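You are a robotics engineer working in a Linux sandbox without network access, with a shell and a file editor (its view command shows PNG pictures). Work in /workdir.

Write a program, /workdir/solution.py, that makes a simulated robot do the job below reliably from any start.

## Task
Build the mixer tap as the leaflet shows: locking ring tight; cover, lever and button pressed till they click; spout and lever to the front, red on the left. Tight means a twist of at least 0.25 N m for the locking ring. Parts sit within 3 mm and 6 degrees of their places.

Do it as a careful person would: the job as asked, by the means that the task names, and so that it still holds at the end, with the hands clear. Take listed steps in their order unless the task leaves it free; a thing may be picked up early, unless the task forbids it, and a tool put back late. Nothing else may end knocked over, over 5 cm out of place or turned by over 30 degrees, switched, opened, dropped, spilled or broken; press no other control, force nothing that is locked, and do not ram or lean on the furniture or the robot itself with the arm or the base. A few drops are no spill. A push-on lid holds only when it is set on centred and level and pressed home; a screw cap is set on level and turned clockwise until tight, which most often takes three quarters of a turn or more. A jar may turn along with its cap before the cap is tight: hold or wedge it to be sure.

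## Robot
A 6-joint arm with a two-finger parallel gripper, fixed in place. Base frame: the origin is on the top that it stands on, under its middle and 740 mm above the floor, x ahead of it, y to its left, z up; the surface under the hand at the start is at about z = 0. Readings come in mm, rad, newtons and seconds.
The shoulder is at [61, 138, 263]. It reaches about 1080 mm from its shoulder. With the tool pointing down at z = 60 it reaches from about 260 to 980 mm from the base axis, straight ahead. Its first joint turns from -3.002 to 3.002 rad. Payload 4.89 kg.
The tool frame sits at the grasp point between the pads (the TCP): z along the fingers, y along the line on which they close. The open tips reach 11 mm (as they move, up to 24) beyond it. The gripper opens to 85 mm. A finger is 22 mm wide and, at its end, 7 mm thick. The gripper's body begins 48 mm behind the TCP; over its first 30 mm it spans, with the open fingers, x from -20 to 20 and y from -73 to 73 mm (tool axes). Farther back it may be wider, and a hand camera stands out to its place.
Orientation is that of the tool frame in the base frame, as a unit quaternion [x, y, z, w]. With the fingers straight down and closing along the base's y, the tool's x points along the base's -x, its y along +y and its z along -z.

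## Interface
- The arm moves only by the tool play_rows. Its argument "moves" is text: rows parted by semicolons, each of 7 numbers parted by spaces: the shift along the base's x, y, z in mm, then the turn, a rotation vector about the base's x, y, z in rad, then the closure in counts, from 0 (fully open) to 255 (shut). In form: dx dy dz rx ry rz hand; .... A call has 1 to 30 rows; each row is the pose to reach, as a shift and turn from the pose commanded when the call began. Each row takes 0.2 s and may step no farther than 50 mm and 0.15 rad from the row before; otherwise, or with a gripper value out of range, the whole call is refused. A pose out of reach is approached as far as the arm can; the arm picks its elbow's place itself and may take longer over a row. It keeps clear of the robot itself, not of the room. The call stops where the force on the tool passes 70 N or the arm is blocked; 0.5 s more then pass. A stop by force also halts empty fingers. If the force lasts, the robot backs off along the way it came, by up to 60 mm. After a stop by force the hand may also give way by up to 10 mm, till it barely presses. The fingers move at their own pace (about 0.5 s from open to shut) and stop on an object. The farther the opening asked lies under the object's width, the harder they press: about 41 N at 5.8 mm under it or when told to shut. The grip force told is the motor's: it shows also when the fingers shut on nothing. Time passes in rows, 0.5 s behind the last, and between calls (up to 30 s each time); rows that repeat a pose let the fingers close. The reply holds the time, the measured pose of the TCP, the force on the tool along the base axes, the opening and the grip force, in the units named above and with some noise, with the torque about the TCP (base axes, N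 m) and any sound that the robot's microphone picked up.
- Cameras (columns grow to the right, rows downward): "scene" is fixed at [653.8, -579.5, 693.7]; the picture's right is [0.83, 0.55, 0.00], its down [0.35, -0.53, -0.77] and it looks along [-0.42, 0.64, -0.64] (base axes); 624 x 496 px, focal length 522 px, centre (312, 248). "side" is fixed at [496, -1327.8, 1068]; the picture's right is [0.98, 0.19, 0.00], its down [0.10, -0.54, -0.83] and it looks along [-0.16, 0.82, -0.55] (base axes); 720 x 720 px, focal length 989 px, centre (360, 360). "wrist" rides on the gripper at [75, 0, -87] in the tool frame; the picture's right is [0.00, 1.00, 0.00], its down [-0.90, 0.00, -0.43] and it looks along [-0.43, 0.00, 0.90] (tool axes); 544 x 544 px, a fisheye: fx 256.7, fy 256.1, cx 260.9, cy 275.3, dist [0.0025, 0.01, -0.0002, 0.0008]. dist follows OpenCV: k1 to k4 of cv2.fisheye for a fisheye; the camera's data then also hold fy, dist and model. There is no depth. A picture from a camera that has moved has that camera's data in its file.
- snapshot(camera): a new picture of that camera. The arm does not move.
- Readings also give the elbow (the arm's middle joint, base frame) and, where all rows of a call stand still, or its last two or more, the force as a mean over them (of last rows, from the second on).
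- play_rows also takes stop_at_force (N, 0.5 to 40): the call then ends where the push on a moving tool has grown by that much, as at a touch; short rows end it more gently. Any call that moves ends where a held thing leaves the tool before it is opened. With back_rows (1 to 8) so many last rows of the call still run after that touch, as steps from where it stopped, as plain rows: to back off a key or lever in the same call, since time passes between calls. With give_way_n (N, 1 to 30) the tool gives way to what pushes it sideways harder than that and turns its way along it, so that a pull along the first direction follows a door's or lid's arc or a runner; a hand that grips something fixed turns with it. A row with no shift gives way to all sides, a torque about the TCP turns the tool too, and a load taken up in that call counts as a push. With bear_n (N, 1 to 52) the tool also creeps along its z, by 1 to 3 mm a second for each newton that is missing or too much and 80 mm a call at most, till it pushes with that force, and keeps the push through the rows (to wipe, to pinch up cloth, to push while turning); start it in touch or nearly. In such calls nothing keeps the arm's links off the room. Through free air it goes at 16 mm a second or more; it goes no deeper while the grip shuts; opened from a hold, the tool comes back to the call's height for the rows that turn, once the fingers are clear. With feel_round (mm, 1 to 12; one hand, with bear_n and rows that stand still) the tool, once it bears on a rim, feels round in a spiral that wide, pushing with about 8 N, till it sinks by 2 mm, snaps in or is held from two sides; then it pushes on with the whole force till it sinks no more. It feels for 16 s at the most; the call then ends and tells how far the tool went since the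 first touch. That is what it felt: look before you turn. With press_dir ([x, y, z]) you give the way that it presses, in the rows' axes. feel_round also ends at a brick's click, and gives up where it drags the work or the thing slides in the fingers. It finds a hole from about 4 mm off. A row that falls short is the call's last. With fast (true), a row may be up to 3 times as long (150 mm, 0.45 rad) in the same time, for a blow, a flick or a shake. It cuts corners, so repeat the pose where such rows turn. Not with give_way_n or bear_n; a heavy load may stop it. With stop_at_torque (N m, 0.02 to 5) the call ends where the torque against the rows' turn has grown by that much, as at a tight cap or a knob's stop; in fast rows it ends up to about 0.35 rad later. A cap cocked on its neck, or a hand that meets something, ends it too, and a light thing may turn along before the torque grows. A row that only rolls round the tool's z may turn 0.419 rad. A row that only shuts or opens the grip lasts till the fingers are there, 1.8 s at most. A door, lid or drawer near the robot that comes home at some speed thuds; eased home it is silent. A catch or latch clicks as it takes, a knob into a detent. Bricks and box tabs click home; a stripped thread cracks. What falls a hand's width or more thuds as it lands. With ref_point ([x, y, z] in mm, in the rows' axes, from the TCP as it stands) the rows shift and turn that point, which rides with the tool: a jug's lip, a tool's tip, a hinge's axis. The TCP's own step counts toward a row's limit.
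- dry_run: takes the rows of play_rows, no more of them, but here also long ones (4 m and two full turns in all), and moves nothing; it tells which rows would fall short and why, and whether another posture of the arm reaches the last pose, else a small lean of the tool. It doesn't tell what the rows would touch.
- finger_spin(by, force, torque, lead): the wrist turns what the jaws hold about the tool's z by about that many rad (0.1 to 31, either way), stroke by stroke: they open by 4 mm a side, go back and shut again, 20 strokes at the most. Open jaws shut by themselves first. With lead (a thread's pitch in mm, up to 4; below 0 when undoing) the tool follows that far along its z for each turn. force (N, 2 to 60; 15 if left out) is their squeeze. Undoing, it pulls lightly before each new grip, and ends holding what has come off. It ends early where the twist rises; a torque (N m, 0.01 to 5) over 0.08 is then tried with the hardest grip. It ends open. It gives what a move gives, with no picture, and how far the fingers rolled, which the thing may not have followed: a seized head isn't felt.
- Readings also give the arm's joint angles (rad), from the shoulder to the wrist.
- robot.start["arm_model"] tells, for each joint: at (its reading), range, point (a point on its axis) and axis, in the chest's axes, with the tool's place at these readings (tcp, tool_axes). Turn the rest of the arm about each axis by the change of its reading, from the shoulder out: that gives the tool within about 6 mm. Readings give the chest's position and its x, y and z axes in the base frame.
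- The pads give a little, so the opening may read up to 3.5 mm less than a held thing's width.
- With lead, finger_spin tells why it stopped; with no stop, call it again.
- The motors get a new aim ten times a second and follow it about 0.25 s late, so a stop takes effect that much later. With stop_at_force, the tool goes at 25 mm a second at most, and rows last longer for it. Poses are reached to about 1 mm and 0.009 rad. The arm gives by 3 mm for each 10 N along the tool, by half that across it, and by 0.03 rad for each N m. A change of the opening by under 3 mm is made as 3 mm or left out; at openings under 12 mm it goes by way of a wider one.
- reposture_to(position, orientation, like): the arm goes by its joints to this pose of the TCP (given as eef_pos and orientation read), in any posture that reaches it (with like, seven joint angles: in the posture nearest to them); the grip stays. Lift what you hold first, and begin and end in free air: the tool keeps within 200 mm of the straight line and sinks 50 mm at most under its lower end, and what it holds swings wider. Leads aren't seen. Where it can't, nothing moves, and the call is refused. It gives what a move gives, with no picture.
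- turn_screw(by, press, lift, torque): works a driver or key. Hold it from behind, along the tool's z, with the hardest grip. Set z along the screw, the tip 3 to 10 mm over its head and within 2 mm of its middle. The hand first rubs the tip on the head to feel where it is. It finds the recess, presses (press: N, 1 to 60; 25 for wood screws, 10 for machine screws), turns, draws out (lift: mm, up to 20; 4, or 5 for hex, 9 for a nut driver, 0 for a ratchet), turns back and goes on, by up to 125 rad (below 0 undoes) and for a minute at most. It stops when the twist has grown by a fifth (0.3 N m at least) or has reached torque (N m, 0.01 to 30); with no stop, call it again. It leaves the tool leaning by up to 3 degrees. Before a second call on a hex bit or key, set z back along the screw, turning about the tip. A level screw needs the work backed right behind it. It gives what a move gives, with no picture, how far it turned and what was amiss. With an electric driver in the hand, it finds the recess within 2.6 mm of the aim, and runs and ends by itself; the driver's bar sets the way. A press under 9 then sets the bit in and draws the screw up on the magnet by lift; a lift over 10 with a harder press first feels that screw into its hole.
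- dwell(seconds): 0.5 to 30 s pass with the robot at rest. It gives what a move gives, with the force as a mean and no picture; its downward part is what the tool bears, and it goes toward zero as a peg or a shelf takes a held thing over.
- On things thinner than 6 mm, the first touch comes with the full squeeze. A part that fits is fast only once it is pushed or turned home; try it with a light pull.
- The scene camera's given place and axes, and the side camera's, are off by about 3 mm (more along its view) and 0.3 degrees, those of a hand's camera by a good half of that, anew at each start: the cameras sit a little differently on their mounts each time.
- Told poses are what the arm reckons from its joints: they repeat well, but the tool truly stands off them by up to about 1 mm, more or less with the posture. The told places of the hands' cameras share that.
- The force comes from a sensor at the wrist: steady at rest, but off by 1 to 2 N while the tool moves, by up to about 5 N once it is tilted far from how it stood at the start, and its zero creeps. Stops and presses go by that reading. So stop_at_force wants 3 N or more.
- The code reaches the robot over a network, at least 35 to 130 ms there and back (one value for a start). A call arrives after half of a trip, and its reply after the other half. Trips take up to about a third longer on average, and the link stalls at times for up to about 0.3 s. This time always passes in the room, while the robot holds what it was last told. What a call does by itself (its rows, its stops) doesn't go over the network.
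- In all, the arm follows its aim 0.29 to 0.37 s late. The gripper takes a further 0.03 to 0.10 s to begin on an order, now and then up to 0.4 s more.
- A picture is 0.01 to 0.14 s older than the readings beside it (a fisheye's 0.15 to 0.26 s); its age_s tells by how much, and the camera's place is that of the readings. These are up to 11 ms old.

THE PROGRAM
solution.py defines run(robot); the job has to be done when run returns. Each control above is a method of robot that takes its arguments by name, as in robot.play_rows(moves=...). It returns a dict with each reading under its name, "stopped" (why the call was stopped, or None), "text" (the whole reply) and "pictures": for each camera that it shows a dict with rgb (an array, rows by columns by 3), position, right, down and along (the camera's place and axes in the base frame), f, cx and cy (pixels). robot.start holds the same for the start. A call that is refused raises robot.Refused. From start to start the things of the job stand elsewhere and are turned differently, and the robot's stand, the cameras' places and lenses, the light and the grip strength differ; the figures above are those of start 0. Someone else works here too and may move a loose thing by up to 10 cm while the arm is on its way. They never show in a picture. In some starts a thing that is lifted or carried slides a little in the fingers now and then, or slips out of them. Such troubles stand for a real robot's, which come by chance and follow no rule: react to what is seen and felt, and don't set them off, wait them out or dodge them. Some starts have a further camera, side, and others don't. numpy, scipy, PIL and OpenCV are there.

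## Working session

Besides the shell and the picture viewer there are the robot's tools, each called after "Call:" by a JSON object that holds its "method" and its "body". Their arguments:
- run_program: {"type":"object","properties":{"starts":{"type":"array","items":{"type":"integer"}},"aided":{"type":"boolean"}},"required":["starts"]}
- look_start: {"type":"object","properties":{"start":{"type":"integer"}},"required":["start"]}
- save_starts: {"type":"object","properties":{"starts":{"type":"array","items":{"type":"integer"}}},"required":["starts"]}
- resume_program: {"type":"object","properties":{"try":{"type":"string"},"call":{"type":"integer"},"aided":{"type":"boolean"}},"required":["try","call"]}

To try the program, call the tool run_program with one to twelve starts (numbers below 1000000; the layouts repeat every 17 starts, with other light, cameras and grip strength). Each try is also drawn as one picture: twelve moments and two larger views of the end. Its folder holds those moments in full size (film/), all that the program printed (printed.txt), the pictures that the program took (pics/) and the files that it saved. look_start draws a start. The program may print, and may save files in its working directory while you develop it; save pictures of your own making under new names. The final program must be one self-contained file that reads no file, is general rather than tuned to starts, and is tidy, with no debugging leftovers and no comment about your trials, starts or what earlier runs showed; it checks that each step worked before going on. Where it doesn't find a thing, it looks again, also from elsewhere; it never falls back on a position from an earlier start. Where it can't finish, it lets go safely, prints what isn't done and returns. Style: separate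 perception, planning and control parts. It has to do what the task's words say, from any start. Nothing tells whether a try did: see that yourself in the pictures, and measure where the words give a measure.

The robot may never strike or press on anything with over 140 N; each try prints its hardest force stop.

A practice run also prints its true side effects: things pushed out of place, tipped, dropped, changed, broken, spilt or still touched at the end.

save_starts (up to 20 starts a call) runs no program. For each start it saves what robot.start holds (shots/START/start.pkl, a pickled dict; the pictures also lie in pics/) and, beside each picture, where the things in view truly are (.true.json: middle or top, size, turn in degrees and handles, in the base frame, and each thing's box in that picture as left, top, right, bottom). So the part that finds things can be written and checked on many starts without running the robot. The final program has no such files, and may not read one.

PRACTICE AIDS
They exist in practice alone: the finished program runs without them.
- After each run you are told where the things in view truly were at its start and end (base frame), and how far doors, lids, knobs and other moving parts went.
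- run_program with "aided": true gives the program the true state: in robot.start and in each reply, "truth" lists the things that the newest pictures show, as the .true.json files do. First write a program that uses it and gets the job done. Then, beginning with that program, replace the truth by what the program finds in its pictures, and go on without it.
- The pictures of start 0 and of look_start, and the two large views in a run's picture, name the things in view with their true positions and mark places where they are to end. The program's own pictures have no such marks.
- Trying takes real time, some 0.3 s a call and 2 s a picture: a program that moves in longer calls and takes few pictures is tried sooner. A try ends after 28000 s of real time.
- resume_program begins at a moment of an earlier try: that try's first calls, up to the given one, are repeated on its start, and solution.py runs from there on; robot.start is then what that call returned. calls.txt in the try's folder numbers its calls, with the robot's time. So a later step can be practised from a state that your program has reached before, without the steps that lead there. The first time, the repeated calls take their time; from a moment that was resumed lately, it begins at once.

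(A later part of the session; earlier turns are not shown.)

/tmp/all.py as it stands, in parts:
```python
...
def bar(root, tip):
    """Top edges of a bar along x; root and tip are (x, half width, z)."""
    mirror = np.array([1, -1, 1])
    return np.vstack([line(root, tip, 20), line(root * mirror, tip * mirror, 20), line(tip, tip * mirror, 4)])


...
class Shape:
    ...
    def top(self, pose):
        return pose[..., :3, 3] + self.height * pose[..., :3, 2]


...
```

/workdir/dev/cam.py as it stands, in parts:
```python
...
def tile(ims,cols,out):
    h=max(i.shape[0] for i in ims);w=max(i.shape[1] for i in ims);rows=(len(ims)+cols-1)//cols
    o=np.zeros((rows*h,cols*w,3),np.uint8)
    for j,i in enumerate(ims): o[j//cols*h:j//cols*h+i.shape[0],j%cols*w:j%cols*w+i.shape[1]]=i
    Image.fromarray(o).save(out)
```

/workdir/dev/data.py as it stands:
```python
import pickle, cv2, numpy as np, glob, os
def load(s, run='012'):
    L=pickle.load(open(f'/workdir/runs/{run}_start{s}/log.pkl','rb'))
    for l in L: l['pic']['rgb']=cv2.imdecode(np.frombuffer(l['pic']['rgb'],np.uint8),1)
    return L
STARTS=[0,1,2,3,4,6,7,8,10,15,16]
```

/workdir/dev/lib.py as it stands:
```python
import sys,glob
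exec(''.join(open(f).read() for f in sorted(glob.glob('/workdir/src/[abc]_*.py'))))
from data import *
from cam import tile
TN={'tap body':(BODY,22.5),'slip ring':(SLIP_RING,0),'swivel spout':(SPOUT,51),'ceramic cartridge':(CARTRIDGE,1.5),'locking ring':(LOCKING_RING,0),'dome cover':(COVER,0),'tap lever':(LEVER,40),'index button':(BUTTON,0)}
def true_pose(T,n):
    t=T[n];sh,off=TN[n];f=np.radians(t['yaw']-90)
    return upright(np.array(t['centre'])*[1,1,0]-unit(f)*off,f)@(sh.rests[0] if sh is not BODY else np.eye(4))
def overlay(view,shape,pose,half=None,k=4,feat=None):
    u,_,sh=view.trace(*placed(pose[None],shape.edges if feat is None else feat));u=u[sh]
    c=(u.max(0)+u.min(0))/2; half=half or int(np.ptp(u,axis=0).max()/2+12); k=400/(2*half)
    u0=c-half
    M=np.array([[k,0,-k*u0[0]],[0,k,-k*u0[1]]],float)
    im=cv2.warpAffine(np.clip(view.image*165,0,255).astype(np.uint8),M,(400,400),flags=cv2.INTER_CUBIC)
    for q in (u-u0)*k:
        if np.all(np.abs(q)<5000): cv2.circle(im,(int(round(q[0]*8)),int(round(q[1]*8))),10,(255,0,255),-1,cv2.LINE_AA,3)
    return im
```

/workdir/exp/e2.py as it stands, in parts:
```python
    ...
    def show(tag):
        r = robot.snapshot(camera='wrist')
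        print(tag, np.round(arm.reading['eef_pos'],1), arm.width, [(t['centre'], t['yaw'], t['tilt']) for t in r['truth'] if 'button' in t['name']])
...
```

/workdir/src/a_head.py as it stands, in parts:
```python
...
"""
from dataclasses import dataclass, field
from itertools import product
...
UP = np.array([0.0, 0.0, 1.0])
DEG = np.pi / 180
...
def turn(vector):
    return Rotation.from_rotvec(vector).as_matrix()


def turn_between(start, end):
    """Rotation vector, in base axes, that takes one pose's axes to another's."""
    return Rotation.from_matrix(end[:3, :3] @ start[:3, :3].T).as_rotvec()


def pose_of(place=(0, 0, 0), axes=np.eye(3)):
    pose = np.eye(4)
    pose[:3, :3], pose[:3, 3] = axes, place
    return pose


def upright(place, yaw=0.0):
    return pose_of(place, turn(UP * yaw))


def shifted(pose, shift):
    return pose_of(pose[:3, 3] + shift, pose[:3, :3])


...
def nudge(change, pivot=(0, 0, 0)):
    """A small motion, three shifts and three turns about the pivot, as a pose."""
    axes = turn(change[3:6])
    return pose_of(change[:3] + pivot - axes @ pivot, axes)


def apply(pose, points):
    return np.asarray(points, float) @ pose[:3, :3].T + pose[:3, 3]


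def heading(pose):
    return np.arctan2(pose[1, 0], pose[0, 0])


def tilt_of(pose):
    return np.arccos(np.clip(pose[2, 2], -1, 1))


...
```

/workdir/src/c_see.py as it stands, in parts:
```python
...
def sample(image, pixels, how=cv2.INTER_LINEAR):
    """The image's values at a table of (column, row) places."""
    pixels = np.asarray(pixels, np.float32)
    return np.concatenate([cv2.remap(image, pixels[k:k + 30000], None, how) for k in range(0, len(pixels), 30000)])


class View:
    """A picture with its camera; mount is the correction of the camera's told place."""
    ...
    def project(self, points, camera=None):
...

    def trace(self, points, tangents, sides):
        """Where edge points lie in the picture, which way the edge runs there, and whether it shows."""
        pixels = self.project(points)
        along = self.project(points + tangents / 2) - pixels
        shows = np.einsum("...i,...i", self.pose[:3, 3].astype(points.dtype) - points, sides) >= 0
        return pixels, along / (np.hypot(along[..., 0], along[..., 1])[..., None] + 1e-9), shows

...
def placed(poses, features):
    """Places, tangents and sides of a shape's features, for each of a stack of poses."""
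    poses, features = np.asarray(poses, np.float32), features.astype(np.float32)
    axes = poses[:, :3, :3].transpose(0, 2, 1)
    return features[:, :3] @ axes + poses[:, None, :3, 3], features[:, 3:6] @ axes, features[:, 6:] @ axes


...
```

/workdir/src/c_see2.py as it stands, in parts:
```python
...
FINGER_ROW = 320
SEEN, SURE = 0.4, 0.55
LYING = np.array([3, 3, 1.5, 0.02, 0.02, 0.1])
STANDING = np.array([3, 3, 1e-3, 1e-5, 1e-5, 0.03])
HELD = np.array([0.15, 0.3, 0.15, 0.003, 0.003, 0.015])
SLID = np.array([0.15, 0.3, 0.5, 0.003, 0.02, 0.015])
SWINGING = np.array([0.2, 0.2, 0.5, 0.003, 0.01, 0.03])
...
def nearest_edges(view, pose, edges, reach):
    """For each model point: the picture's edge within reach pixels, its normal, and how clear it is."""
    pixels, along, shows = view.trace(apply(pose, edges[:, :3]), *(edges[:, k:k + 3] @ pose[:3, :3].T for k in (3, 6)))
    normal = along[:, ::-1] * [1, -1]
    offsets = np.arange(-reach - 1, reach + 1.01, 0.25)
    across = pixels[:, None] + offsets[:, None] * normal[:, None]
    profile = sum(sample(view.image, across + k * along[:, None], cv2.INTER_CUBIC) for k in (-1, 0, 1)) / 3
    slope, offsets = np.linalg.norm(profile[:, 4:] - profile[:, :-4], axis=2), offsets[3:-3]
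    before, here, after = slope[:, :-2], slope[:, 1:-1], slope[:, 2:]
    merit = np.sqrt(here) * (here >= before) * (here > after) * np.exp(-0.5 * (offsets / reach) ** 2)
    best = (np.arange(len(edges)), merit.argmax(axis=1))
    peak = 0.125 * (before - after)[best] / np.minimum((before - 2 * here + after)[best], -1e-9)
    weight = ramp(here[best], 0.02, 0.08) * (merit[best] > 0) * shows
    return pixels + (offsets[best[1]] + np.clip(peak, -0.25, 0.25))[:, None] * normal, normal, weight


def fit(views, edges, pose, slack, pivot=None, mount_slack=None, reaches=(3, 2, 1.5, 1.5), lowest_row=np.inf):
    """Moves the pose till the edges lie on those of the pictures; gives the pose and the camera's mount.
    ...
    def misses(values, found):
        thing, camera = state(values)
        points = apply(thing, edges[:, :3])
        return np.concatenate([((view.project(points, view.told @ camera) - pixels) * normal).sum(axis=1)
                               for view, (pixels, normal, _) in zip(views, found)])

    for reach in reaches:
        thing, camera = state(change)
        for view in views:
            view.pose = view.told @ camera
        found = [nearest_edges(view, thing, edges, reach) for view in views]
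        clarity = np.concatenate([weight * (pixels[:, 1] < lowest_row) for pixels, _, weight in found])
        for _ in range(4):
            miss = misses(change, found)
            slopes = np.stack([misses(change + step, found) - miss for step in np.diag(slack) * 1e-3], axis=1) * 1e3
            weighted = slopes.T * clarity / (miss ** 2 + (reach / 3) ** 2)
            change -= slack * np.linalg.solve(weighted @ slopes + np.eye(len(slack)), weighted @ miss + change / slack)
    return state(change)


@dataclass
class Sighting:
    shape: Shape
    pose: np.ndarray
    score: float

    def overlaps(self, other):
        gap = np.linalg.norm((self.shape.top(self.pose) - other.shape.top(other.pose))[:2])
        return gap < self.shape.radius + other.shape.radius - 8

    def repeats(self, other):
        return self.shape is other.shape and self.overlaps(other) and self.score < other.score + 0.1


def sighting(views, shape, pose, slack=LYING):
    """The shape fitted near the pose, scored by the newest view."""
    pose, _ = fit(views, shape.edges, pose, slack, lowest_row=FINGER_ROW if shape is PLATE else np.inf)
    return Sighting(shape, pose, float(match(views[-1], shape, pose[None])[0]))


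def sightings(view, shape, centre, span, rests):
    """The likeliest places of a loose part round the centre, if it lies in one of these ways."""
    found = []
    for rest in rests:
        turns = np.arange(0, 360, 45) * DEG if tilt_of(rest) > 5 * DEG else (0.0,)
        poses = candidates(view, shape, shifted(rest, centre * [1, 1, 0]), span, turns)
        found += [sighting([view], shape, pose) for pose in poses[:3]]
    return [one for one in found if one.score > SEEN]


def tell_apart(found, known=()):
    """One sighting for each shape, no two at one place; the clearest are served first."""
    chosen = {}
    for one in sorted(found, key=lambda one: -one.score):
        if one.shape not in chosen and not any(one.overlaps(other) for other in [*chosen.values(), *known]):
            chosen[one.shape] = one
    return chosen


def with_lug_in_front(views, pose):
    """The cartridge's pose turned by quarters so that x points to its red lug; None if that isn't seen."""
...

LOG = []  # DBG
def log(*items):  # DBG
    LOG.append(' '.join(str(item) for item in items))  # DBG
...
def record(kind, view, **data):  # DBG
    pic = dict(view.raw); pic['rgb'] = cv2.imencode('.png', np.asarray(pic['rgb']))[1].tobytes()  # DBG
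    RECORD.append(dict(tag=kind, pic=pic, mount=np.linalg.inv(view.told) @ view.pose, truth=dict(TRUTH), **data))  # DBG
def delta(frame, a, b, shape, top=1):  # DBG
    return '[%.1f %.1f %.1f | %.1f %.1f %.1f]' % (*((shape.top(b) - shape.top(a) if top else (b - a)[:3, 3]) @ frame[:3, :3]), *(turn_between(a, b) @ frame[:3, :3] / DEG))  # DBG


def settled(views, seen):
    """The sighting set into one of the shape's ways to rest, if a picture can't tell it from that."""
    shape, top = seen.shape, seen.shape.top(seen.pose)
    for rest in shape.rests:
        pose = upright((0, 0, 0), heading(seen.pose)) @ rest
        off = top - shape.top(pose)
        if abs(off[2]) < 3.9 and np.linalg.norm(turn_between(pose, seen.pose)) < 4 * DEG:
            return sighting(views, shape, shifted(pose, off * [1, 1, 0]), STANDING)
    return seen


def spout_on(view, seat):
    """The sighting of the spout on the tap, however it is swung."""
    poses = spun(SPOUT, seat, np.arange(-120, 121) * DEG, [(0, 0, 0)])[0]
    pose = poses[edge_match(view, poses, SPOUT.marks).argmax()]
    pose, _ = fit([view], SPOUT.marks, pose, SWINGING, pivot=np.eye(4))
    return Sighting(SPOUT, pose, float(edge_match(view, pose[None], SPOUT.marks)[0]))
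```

View /workdir/pics/v1.png

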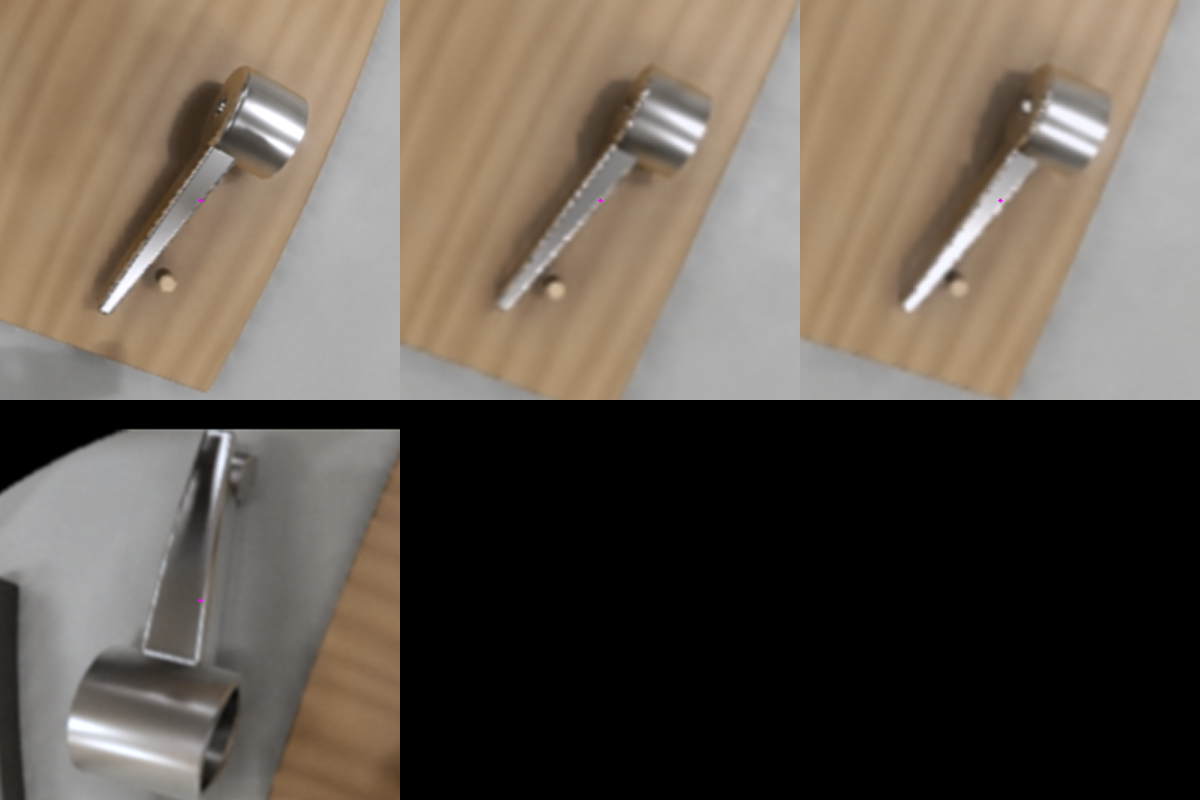

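```bash
cd /workdir && cp -r src /tmp/src_v017 && sed -i 's/from dataclasses import dataclass, field/from dataclasses import dataclass, field, replace/' src/a_head.py && cat > src/b_shapes.py <<'EOF'


# ------------------------------------------------------------------ the shapes of the things
# A thing's own frame has its origin on its axis, at its underside; x points to its front.
# A feature is a row of ten numbers: place, tangent, the side from which it shows (or zeros),
# and how far it lies beside that place as seen from the camera (for a cylinder's outline).

NEAR, FAR = 1, -1
BOARD_TOP, PLATE_TOP = 8.0, 20.0
GROUNDS = (BOARD_TOP, 0.0, PLATE_TOP)


def arc(radius, z, count=24, side=0, start=0.0, end=2 * np.pi, face=0):
    """Features on a circle; side keeps them to its half NEAR the camera or FAR from it, face to one end."""
    angle = start + (end - start) * (np.arange(count) + 0.5) / count
    out = np.stack([np.cos(angle), np.sin(angle), 0 * angle], axis=1)
    return np.column_stack([radius * out + z * UP, np.cross(UP, out), side * out + face * UP, 0 * angle])


def line(start, end, count=12, side=(0, 0, 0), beside=0.0):
    start, along = np.array(start, float), np.subtract(end, start)
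    points = start + (np.arange(count)[:, None] + 0.5) / count * along
    return np.hstack([points, np.tile([*along / np.linalg.norm(along), *side, beside], (count, 1))])


def outline(corners, count):
    return np.vstack([line(a, b, count) for a, b in zip(corners, corners[1:] + corners[:1])])


def square(half, z, count):
    return outline([(half, half, z), (-half, half, z), (-half, -half, z), (half, -half, z)], count)


def bar_top(root, tip):
    """Top edges of a bar along x; root and tip are (x, half width, z)."""
    mirror = np.array([1, -1, 1])
    return np.vstack([line(root, tip, 20), line(root * mirror, tip * mirror, 20), line(tip, tip * mirror, 4)])


def bar_sides(half_width, *lines):
    """Lines, each from one (x, z) to another, on both side faces of a bar."""
    return np.vstack([line((x0, side * half_width, z0), (x1, side * half_width, z1), 16, (0, side, 0))
                      for (x0, z0), (x1, z1) in lines for side in (-1, 1)])


def drum(radius, bottom, top, count=8):
    """A cylinder seen from the side."""
    return np.vstack([arc(radius, z, 24, NEAR) for z in (bottom, top)]
                     + [line(UP * bottom, UP * top, count, beside=side * radius) for side in (-1, 1)])


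def resting(z, pitch=0.0, roll=0.0):
    """A way to lie: the origin's height over the ground, and the turns to the front and side in degrees."""
    return pose_of(UP * z, turn([0, pitch * DEG, 0]) @ turn([roll * DEG, 0, 0]))


@dataclass(eq=False)
class Shape:
    """A thing and how it looks: its rims and colours, and the marks that show its heading."""
    name: str
    profile: list               # corners (radius, z) of the round part
    rims: np.ndarray
    colours: list
    marks: np.ndarray = None
    mark_colours: list = ()
    rests: list = (resting(0),)
    bar_tip: tuple = None       # x, half width, z
    focus: tuple = None         # the middle of what shows, if that isn't the top
    in_hand: "Shape" = None     # how it looks in the hand, if the fingers hide its top
    fallen: list = field(default_factory=list)  # how it looks on its side or upside down

    @property
    def radius(self):
        return max(radius for radius, _ in self.profile)

    @property
    def height(self):
        return self.profile[-1][1]

    @property
    def keyed(self):
        return self.marks is not None

    @property
    def edges(self):
        return np.vstack([self.rims, self.marks]) if self.keyed else self.rims

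    def middle(self, pose):
        return pose[..., :3, 3] + pose[..., :3, :3] @ (self.focus or UP * self.height)

    def other_look(self, focus, rests, rims, colours):
        return replace(self, focus=focus, rests=rests, rims=np.vstack(rims), colours=colours, marks=None, fallen=[])


PLATE_CORNERS = [(100, 75, PLATE_TOP), (-55, 75, PLATE_TOP), (-55, -75, PLATE_TOP), (100, -75, PLATE_TOP)]
PLATE = Shape(
    "base plate", [(0, PLATE_TOP)],
    rims=outline(PLATE_CORNERS, 30),
    colours=[("dark", outline([np.multiply(corner, (0.92, 0.92, 1)) for corner in PLATE_CORNERS], 5))])
BODY = Shape(
    "tap body", [(20.4, 105)],
    rims=arc(20.4, 105, 24, start=0.3, end=2 * np.pi - 0.3),
    colours=[("brass", arc(15, 100, 12))],
    marks=PLATE.rims,
    mark_colours=PLATE.colours)
SLIP_RING = Shape(
    "slip ring", [(26.2, 0), (26.2, 8)],
    rims=np.vstack([arc(26.2, 8, 32, FAR), arc(25.8, 0, 32, NEAR), arc(21.8, 8, 32, NEAR), arc(22.2, 0, 32, FAR)]),
    colours=[("white", arc(24, 8))],
    rests=[resting(7), resting(0)])
SPOUT = Shape(
    "spout", [(26, 0), (26, 52)],
    rims=np.vstack([arc(26, 52, 32), arc(22.8, 52, 32)]),
    colours=[],
    marks=bar_top((32, 11.8, 38.7), (126.8, 11.7, 55)),
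    mark_colours=[("grey", line((35, 0, 39), (120, 0, 54)))],
    rests=[resting(1.3, 3), resting(10, 23)],
    bar_tip=(127, 12, 55))
CARTRIDGE = Shape(
    "cartridge", [(17.5, 0), (17.5, 42.4), (6, 72)],
    rims=np.vstack([arc(17.55, 42.4, 32), arc(11.85, 51, side=FAR), arc(11.7, 42.4, side=NEAR)]),
    colours=[("blue", arc(9.5, 51, 12)), ("white", np.vstack([arc(16, 42.4, 12), arc(2, 72, 4)]))],
    marks=square(4.42, 72, 5))
LUG = np.vstack([line((19, -2, z), (19, 2, z), 3) for z in (24, 27, 30)])
LOCKING_RING = Shape(
    "locking ring", [(24.5, 0), (24.5, 25)],
    rims=np.vstack([arc(23.95, 25, 40), arc(12.15, 25, 32)]),
    colours=[("brass", arc(18, 25))])
COVER = Shape(
    "cover", [(28.5, 0), (28.5, 30)],
    rims=np.vstack([arc(27.5, 28.2, 32), arc(12.6, 30, 32)]),
    colours=[("grey", np.vstack([arc(16, 30, 12), arc(22, 29.5, 12)]))])
LEVER = Shape(
    "lever", [(20, 0), (20, 28)],
    rims=np.vstack([arc(18.35, 26.2, 32, start=0.5, end=2 * np.pi - 0.5), arc(5.3, 28, 12)]),
    colours=[("grey", arc(12, 28, 12))],
    marks=bar_top((24, 7.8, 28), (97.8, 7.7, 42.3)),
    mark_colours=[("grey", line((28, 0, 28.5), (92, 0, 41)))],
    rests=[resting(0), resting(8, 24)],
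    bar_tip=(98, 8, 43))
BUTTON = Shape(
    "button", [(5, 0), (9, 7), (9, 15)],
    rims=np.vstack([arc(7.35, 15, 32), arc(9.05, 14.65, side=FAR)]),
    colours=[("painted", arc(4.5, 15, 12))],
    marks=line((-6.5, 0, 15), (6.5, 0, 15)),
    mark_colours=[("red", arc(4.5, 15, 6, start=-2.7, end=-0.4)), ("blue", arc(4.5, 15, 6, start=0.4, end=2.7))])

CARTRIDGE.in_hand = CARTRIDGE.other_look(
    (0, 0, 36), [],
    [arc(radius, z, 48, NEAR) for radius, z in ((16.75, 0), (17.4, 10.5), (17.55, 42.4), (11.7, 42.4))],
    [("blue", np.vstack([arc(17, 5, 24, NEAR), arc(11.7, 46, 24, NEAR)])), ("grey", arc(17.5, 36, 24, NEAR))])
SPOUT.fallen = [SPOUT.other_look(
    (50, 0, 33), [resting(26, 6.3, 90), resting(26, 6.3, -90)],
    [drum(26, 0, 52), bar_sides(12, ((25, 37.5), (127, 55)), ((25, 16), (127, 45)))],
    [("grey", bar_sides(12, ((30, 28), (122, 49))))])]
CARTRIDGE.fallen = [CARTRIDGE.other_look(
    (0, 0, 32), [resting(17.5, 90)],
    [drum(17.5, 10.5, 42.4), drum(17, 0, 10.5, 3), drum(11.7, 42.4, 51, 3)],
    CARTRIDGE.in_hand.colours)]
LOCKING_RING.fallen = [
    LOCKING_RING.other_look((0, 0, 12), [resting(24.5, 90)], [drum(24.5, 0, 25)], [("brass", arc(24.5, 12, 24, NEAR))]),
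    LOCKING_RING.other_look((0, 0, 0), [resting(25, 180)], [arc(24.2, 0, 40), arc(21.5, 0, 32)], [("brass", arc(23, 0))])]
COVER.fallen = [
    COVER.other_look((0, 0, 15), [resting(28.5, 90)], [drum(28.5, 0, 28)], [("grey", arc(28.5, 14, 24, NEAR))]),
    COVER.other_look((0, 0, 0), [resting(30, 180)], [arc(28.5, 0, 40), arc(26, 0, 32)], [("grey", arc(27.3, 0))])]
LEVER.fallen = [LEVER.other_look(
    (40, 0, 24), [resting(20, 6.9, 90), resting(20, 6.9, -90)],
    [drum(20, 0, 27), bar_sides(8, ((20, 27.3), (99, 42.5)), ((20, 17.5), (99, 38.5)))],
    [("grey", bar_sides(8, ((24, 23.3), (95, 39.5))))])]
BUTTON.fallen = [
    BUTTON.other_look(
        (0, 0, 9), [resting(4.3, 60), resting(9, 88)],
        [drum(9, 7, 15, 5), drum(5, 0, 4, 3)[24:], arc(5, 0, 16, NEAR), arc(7.35, 15, face=1)],
        [("white", arc(9, 11, 24, NEAR)), ("painted", arc(4.5, 15, 12, face=1))]),
    BUTTON.other_look((0, 0, 7), [resting(15, 180)], [arc(9, 7, 32), arc(5, 0, 12)],
                      [("white", np.vstack([arc(7, 7, 12), arc(2.5, 0, 6)]))])]
EOF
sed -i 's/drum(5, 0, 4, 3)\[24:\], arc(5, 0, 16, NEAR)/drum(5, 0, 4, 3)/' src/b_shapes.py
python3 - <<'EOF'
import re
p='/workdir/src/c_see.py'; s=open(p).read()
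a=s.index('    def trace(self'); 
s=s[:a]+'''    def facing(self, poses, features):
        """Places and tangents of a shape's features for each of a stack of poses, and whether they show."""
        poses, features = np.asarray(poses, np.float32), features.astype(np.float32)
        axes = poses[:, :3, :3].transpose(0, 2, 1)
        points, tangents = features[:, :3] @ axes + poses[:, None, :3, 3], features[:, 3:6] @ axes
        sight = self.pose[:3, 3].astype(np.float32) - points
        round_ = np.flatnonzero(features[:, 9])
        across = np.cross(tangents[:, round_], sight[:, round_])
        points[:, round_] += across * (features[round_, 9] / np.linalg.norm(across, axis=2))[..., None]
        return points, tangents, np.einsum("...i,...i", sight, features[:, 6:9] @ axes) >= 0

    def trace(self, points, tangents):
        """Where edge points lie in the picture, and which way the edge runs there."""
        pixels = self.project(points)
        along = self.project(points + tangents / 2) - pixels
        return pixels, along / (np.hypot(along[..., 0], along[..., 1])[..., None] + 1e-9)

    def colour_at(self, name, poses, patch):
        """For each pose, how much of the patch has this colour; a patch that doesn't show counts as all."""
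        points, _, shows = self.facing(poses, patch)
        return ((sample(self.colours[name], self.project(points)) * shows).sum(axis=1) + 1e-6) / (shows.sum(axis=1) + 1e-6)

    def pixel_size(self, place):
        return np.linalg.norm(place - self.pose[:3, 3]) / self.focal[0]


# ------------------------------------------------------------------ perception: finding shapes

def edge_match(view, poses, edges):
    points, tangents, shows = view.facing(poses, edges)
    pixels, along = view.trace(points, tangents)
    seen, x, y = sample(view.edges, pixels), along[..., 0], along[..., 1]
    agreement = (seen[..., 0] * (x * x - y * y) + seen[..., 1] * 2 * x * y) * shows
    return np.maximum(agreement.sum(axis=1) / (shows.sum(axis=1) + 1e-6), 0)


def colour_match(view, poses, colours):
    match = np.ones(len(poses))
    for name, patch in colours:
        match *= 0.1 + 0.9 * view.colour_at(name, poses, patch)
    return match ** (1 / max(len(colours), 1))


def rim_match(view, shape, poses):
    return edge_match(view, poses, shape.rims) * colour_match(view, poses, shape.colours)


def match(view, shape, poses):
    """From 0 to 1, how well the picture shows the shape at each pose."""
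    score = rim_match(view, shape, poses)
    if shape.keyed:
        score = np.sqrt(score * edge_match(view, poses, shape.marks) * colour_match(view, poses, shape.mark_colours))
    return score


def spun(shape, pose, turns):
    """The pose turned by each angle about the vertical through the shape's middle."""
    return np.array([nudge(np.r_[0, 0, 0, UP * angle], shape.middle(pose)) @ pose for angle in turns])


def best_turn(view, shape, pose):
    poses = spun(shape, pose, np.arange(0, 360, 2) * DEG)
    return poses[match(view, shape, poses).argmax()]


def candidates(view, shape, guess, span, turns=(0.0,), count=12):
    """The likeliest poses that lie as the guess does, within span of it; best first."""
    step = 2 * view.pixel_size(shape.middle(guess))
    offsets = np.arange(-span, span + step, step)
    shifts = np.stack(np.meshgrid(offsets, offsets, [0.0]), axis=-1).reshape(-1, 3)
    poses, scores = np.tile(guess, (len(shifts), 1, 1)), np.zeros(len(shifts))
    for turned in spun(shape, guess, turns):
        trials = np.tile(turned.astype(np.float32), (len(shifts), 1, 1))
        trials[:, :3, 3] += shifts
        showing = shape.rims[view.facing([turned], shape.rims)[2][0]]
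        rough = edge_match(view, trials, showing[::len(showing) // 14 + 1])
        likely = np.argsort(-rough)[:len(rough) // 25 + 50]
        score = rim_match(view, shape, trials[likely])
        better = likely[score > scores[likely]]
        poses[better], scores[likely] = trials[better], np.maximum(score, scores[likely])
    peaks = np.flatnonzero(scores == maximum_filter(scores.reshape(len(offsets), -1), 5).ravel())
    poses = poses[peaks[np.argsort(-scores[peaks])[:count]]]
    if shape.keyed:
        poses = np.array([best_turn(view, shape, pose) for pose in poses])
    return poses[np.argsort(-match(view, shape, poses))]
'''
open(p,'w').write(s)

p='/workdir/src/c_see2.py'; s=open(p).read()
s=s.replace('''    """For each model point: the picture's edge within reach pixels, its normal, and how clear it is."""
    pixels, along, shows = view.trace(apply(pose, edges[:, :3]), *(edges[:, k:k + 3] @ pose[:3, :3].T for k in (3, 6)))
''','''    """For each feature: its place on the thing, the picture's edge within reach pixels, its normal and clarity."""
    points, tangents, shows = (values[0] for values in view.facing([pose], edges))
    pixels, along = view.trace(points.astype(float), tangents)
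''')
s=s.replace('''    return pixels + (offsets[best[1]] + np.clip(peak, -0.25, 0.25))[:, None] * normal, normal, weight
''','''    pixels = pixels + (offsets[best[1]] + np.clip(peak, -0.25, 0.25))[:, None] * normal
    return apply(np.linalg.inv(pose), points), pixels, normal, weight
''')
s=s.replace('''        points = apply(thing, edges[:, :3])
        return np.concatenate([((view.project(points, view.told @ camera) - pixels) * normal).sum(axis=1)
                               for view, (pixels, normal, _) in zip(views, found)])''','''        return np.concatenate([((view.project(apply(thing, points), view.told @ camera) - pixels) * normal).sum(axis=1)
                               for view, (points, pixels, normal, _) in zip(views, found)])''')
s=s.replace("for pixels, _, weight in found])","for _, pixels, _, weight in found])")
a=s.index('@dataclass\nclass Sighting'); b=s.index('LOG = []')
s=s[:a]+'''@dataclass
class Sighting:
    shape: Shape
    pose: np.ndarray
    score: float

    @property
    def middle(self):
        return self.shape.middle(self.pose)

    @property
    def fallen(self):
        return tilt_of(self.pose) > 40 * DEG

    def distance(self, other):
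        return np.linalg.norm((self.middle - other.middle)[:2])

    def overlaps(self, other):
        return self.distance(other) < self.shape.radius + other.shape.radius - 8

    def repeats(self, other):
        return self.shape is other.shape and self.distance(other) < 15


def sighting(views, shape, pose, slack=LYING):
    """The shape fitted near the pose. One clear view of several doesn't count: the second best gives the score."""
    pivot = pose_of(shape.focus) if shape.focus else None
    pose, _ = fit(views, shape.edges, pose, slack, pivot, lowest_row=FINGER_ROW if shape is PLATE else np.inf)
    return Sighting(shape, pose, sorted(float(match(view, shape, pose[None])[0]) for view in views)[-2:][0])


def sightings(view, shape, centre, span, rests, grounds=GROUNDS[:1]):
    """The likeliest places of a loose part round the centre, if it lies in one of these ways."""
    found = []
    for ground, rest in product(grounds, rests):
        guess = shifted(rest, (centre - shape.middle(rest)) * [1, 1, 0] + UP * ground)
        extent = np.linalg.norm(apply(guess, shape.rims[:, :3]) - shape.middle(guess), axis=1).max()
        swept = extent * np.sin(tilt_of(rest)) / view.pixel_size(shape.middle(guess))
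        turns = np.linspace(0, 2 * np.pi, int(np.clip(2 * swept, 1, 8 if shape.keyed else 144)), endpoint=False)
        found += [sighting([view], shape, pose) for pose in candidates(view, shape, guess, span, turns)[:3]]
    return [one for one in found if one.score > SEEN]


def any_way(view, shape, centre, span, grounds=GROUNDS[:1]):
    """The likeliest places of a loose part round the centre, whether it stands or has fallen over."""
    return [one for look in (shape, *shape.fallen) for one in sightings(view, look, centre, span, look.rests, grounds)]


def agreed(views, guesses):
    """The guess that the views bear out best."""
    return max((sighting(views, one.shape, one.pose) for one in guesses), key=lambda one: one.score)


def tell_apart(found):
    """One sighting for each part, by name, no two at one place; the clearest are served first."""
    chosen = {}
    for one in sorted(found, key=lambda one: -one.score):
        if one.shape.name not in chosen and not any(one.overlaps(other) for other in chosen.values()):
            chosen[one.shape.name] = one
    return chosen


def with_lug_in_front(views, pose):
    """The cartridge's pose turned by quarters so that x points to its red lug; None if that isn't seen."""
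    poses = spun(CARTRIDGE, pose, np.arange(4) * np.pi / 2)
    red = sum(view.colour_at("red", poses, LUG) for view in views)
    return poses[red.argmax()] if red.max() > 0.2 + 2 * np.sort(red)[-2] else None


def twisted(view, shape, pose):
    """The pose turned about its own axis, if its marks show clearly better that way."""
    poses = pose @ np.array([upright((0, 0, 0), angle) for angle in np.arange(-180, 180) * DEG])
    scores = edge_match(view, poses, shape.marks) * colour_match(view, poses, shape.mark_colours)
    return poses[scores.argmax()] if scores.max() > 0.15 + 1.3 * scores[177:184].max() else pose


def in_hand(view, shape, tool, held, pads, slide):
    """A held part's sighting in the tool's frame, given where it was in the hand before.

    One picture doesn't tell how far off the part is. So it is taken to have either shifted a little
    across the line of sight, or else slid in the given direction and tipped about the pads' middle.
    """
    record('hand', view, shape=shape.name, tool=tool, held=held, pads=pads)  # DBG

    def showing(features):
        return features[view.facing([tool @ held], features)[2][0]] * (np.arange(10) < 6)

    edges = showing((shape.in_hand or shape).edges)
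    colours = [(name, showing(patch)) for name, patch in shape.in_hand.colours] if shape.in_hand else []

    def score(poses):
        return edge_match(view, poses, edges) * colour_match(view, poses, colours)

    def best(changes, slack):
        guesses = np.array([nudge(change, pads) @ held for change in changes])
        sizes = np.linalg.norm(np.array(changes) / [10, 10, 10, 0.3, 0.3, 0.3], axis=1)
        guess = guesses[(score(tool @ guesses) - 0.05 * sizes).argmax()]
        if can_twist:
            guess = np.linalg.inv(tool) @ twisted(view, shape, tool @ guess)
        pose, _ = fit([view], edges, tool @ guess, slack, np.linalg.inv(guess) @ pose_of(pads), reaches=(1.5, 1.5))
        return Sighting(shape, np.linalg.inv(tool) @ pose, float(score(pose[None])[0]))

    closing = np.array([0.0, 1.0, 0.0])
    across = np.cross(closing, shape.middle(held) - (np.linalg.inv(tool) @ view.pose)[:3, 3])
    across /= np.linalg.norm(across)
    can_twist = bool(shape.mark_colours)
    twists = [held[:3, 2] * angle * DEG for angle in (range(-4, 5) if can_twist else [0])]
    kept = best([np.r_[across * shift + closing * side, twist] for shift in np.arange(-2, 2.1, 0.4)
                 for side in np.arange(-1.2, 1.3, 0.4) for twist in twists], HELD)
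    slid = best([np.r_[slide * shift + closing * side, closing * pitch] for shift in np.arange(-9, 14, 0.5)
                 for side in (-0.6, 0, 0.6) for pitch in np.arange(-21, 22, 1.5) * DEG], SLID)
    log('   hand', shape.name, 'kept %.2f' % kept.score, delta(np.eye(4), held, kept.pose, shape, 0), 'slid %.2f' % slid.score, delta(np.eye(4), held, slid.pose, shape, 0))  # DBG
    return slid if slid.score > kept.score + 0.06 else kept


'''+s[b:]
s=s.replace('shape.top(','shape.middle(')
a=s.index('def settled')
s=s[:a]+'''def settled(views, seen):
    """A standing part's sighting set into one of its ways to rest, if the pictures can't tell it from that."""
    for ground, rest in product(GROUNDS, seen.shape.rests):
        pose = upright(UP * ground, heading(seen.pose)) @ rest
        off = seen.middle - seen.shape.middle(pose)
        if abs(off[2]) < 3.9 and np.linalg.norm(turn_between(pose, seen.pose)) < 4 * DEG:
            return sighting(views, seen.shape, shifted(pose, off * [1, 1, 0]), STANDING)
    return seen


def spout_on(view, seat):
    """The sighting of the spout on the tap, however it is swung."""
    poses = spun(SPOUT, seat, np.arange(-120, 121) * DEG)
    pose = poses[edge_match(view, poses, SPOUT.marks).argmax()]
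    pose, _ = fit([view], SPOUT.marks, pose, SWINGING, pivot=np.eye(4))
    return Sighting(SPOUT, pose, float(edge_match(view, pose[None], SPOUT.marks)[0]))
'''
open(p,'w').write(s)
p='/workdir/dev/lib.py'; s=open(p).read()
s=s.replace("u,_,sh=view.trace(*placed(pose[None],shape.edges if feat is None else feat));u=u[sh]","P,_,sh=view.facing(pose[None],shape.edges if feat is None else feat);u=view.project(P)[sh]")
s=s.replace("@(sh.rests[0] if sh is not BODY else np.eye(4))","@(shifted(sh.rests[0],UP*8) if sh is not BODY else np.eye(4))")
open(p,'w').write(s)
EOF
cat > dev/v3.py <<'EOF'
from lib import *
import time
ims=[]
for run,s,n in (('017',34,'tap lever'),('014',17,'swivel spout'),('017',29,'index button'),('017',33,'index button'),('016',20,'index button')):
    L=load(s,run)
    R=[l for l in L if n in l['truth'] and l['truth'][n]['tilt']>40]
    k=0
    for l in R:
        v=View(l['pic'],l['mount']); t=l['truth'][n]; sh=TN[n][0]; c=np.array(t['centre'])
        u=v.project(c[None])[0]
        if not(60<u[0]<480 and 20<u[1]<400): continue
        t0=time.time(); wide=l['tag']=='survey'
        F=sorted(any_way(v,sh,l['place'] if wide else c,200 if wide else 25,GROUNDS[:1] if wide else GROUNDS),key=lambda o:-o.score)
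        print(s,l['tag'],t['centre'],t['tilt'],'%.1fs'%(time.time()-t0),[(o.middle.round().astype(int).tolist(),round(tilt_of(o.pose)/DEG),round(o.score,2)) for o in F[:4]])
        if F: ims.append(overlay(v,F[0].shape,F[0].pose))
        k+=1
        if k==2: break
tile(ims,4,'/workdir/pics/v1.png')
EOF
cd dev; python3 v3.py | cut -c1-300
```

```text
34 spot [588.0, -41.0, 24.0] 90 5.6s [([586, -44, 23], 89, 0.58), ([586, -41, 19], 91, 0.52), ([592, -47, 12], 91, 0.45), ([587, -50, 33], 90, 0.42)]
34 survey [589.0, -36.0, 24.0] 90 18.3s [([586, -38, 24], 90, 0.54), ([422, 120, 25], 90, 0.52), ([760, -224, 23], 90, 0.48), ([753, -231, 24], 90, 0.46)]
17 hand [309.0, 140.0, 117.0] 47 4.1s []
17 hand [306.0, 134.0, 109.0] 60 4.0s []
29 spot [351.0, -381.0, 17.0] 73 1.7s [([356, -386, 15], 0, 0.57), ([353, -381, 12], 61, 0.53), ([353, -382, 17], 60, 0.51), ([350, -379, 10], 89, 0.5)]
29 spot [351.0, -381.0, 17.0] 73 2.0s [([353, -381, 3], 85, 0.51), ([353, -383, 13], 63, 0.47), ([352, -381, 14], 85, 0.43), ([353, -383, 17], 63, 0.42)]
33 spot [277.0, -182.0, 16.0] 53 1.6s [([275, -187, 8], 59, 0.5), ([276, -186, 10], 59, 0.49)]
33 survey [277.0, -182.0, 16.0] 53 3.4s []
20 above [363.0, -15.0, 16.0] 180 1.9s [([364, -15, 17], 179, 0.79), ([364, -15, 17], 179, 0.79), ([364, -15, 17], 179, 0.79), ([363, -13, 9], 180, 0.79)]
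20 spot [363.0, -15.0, 16.0] 180 1.7s [([366, -11, 28], 179, 0.78), ([364, -14, 17], 179, 0.78), ([364, -14, 17], 179, 0.78), ([364, -14, 17], 179, 0.78)]
```

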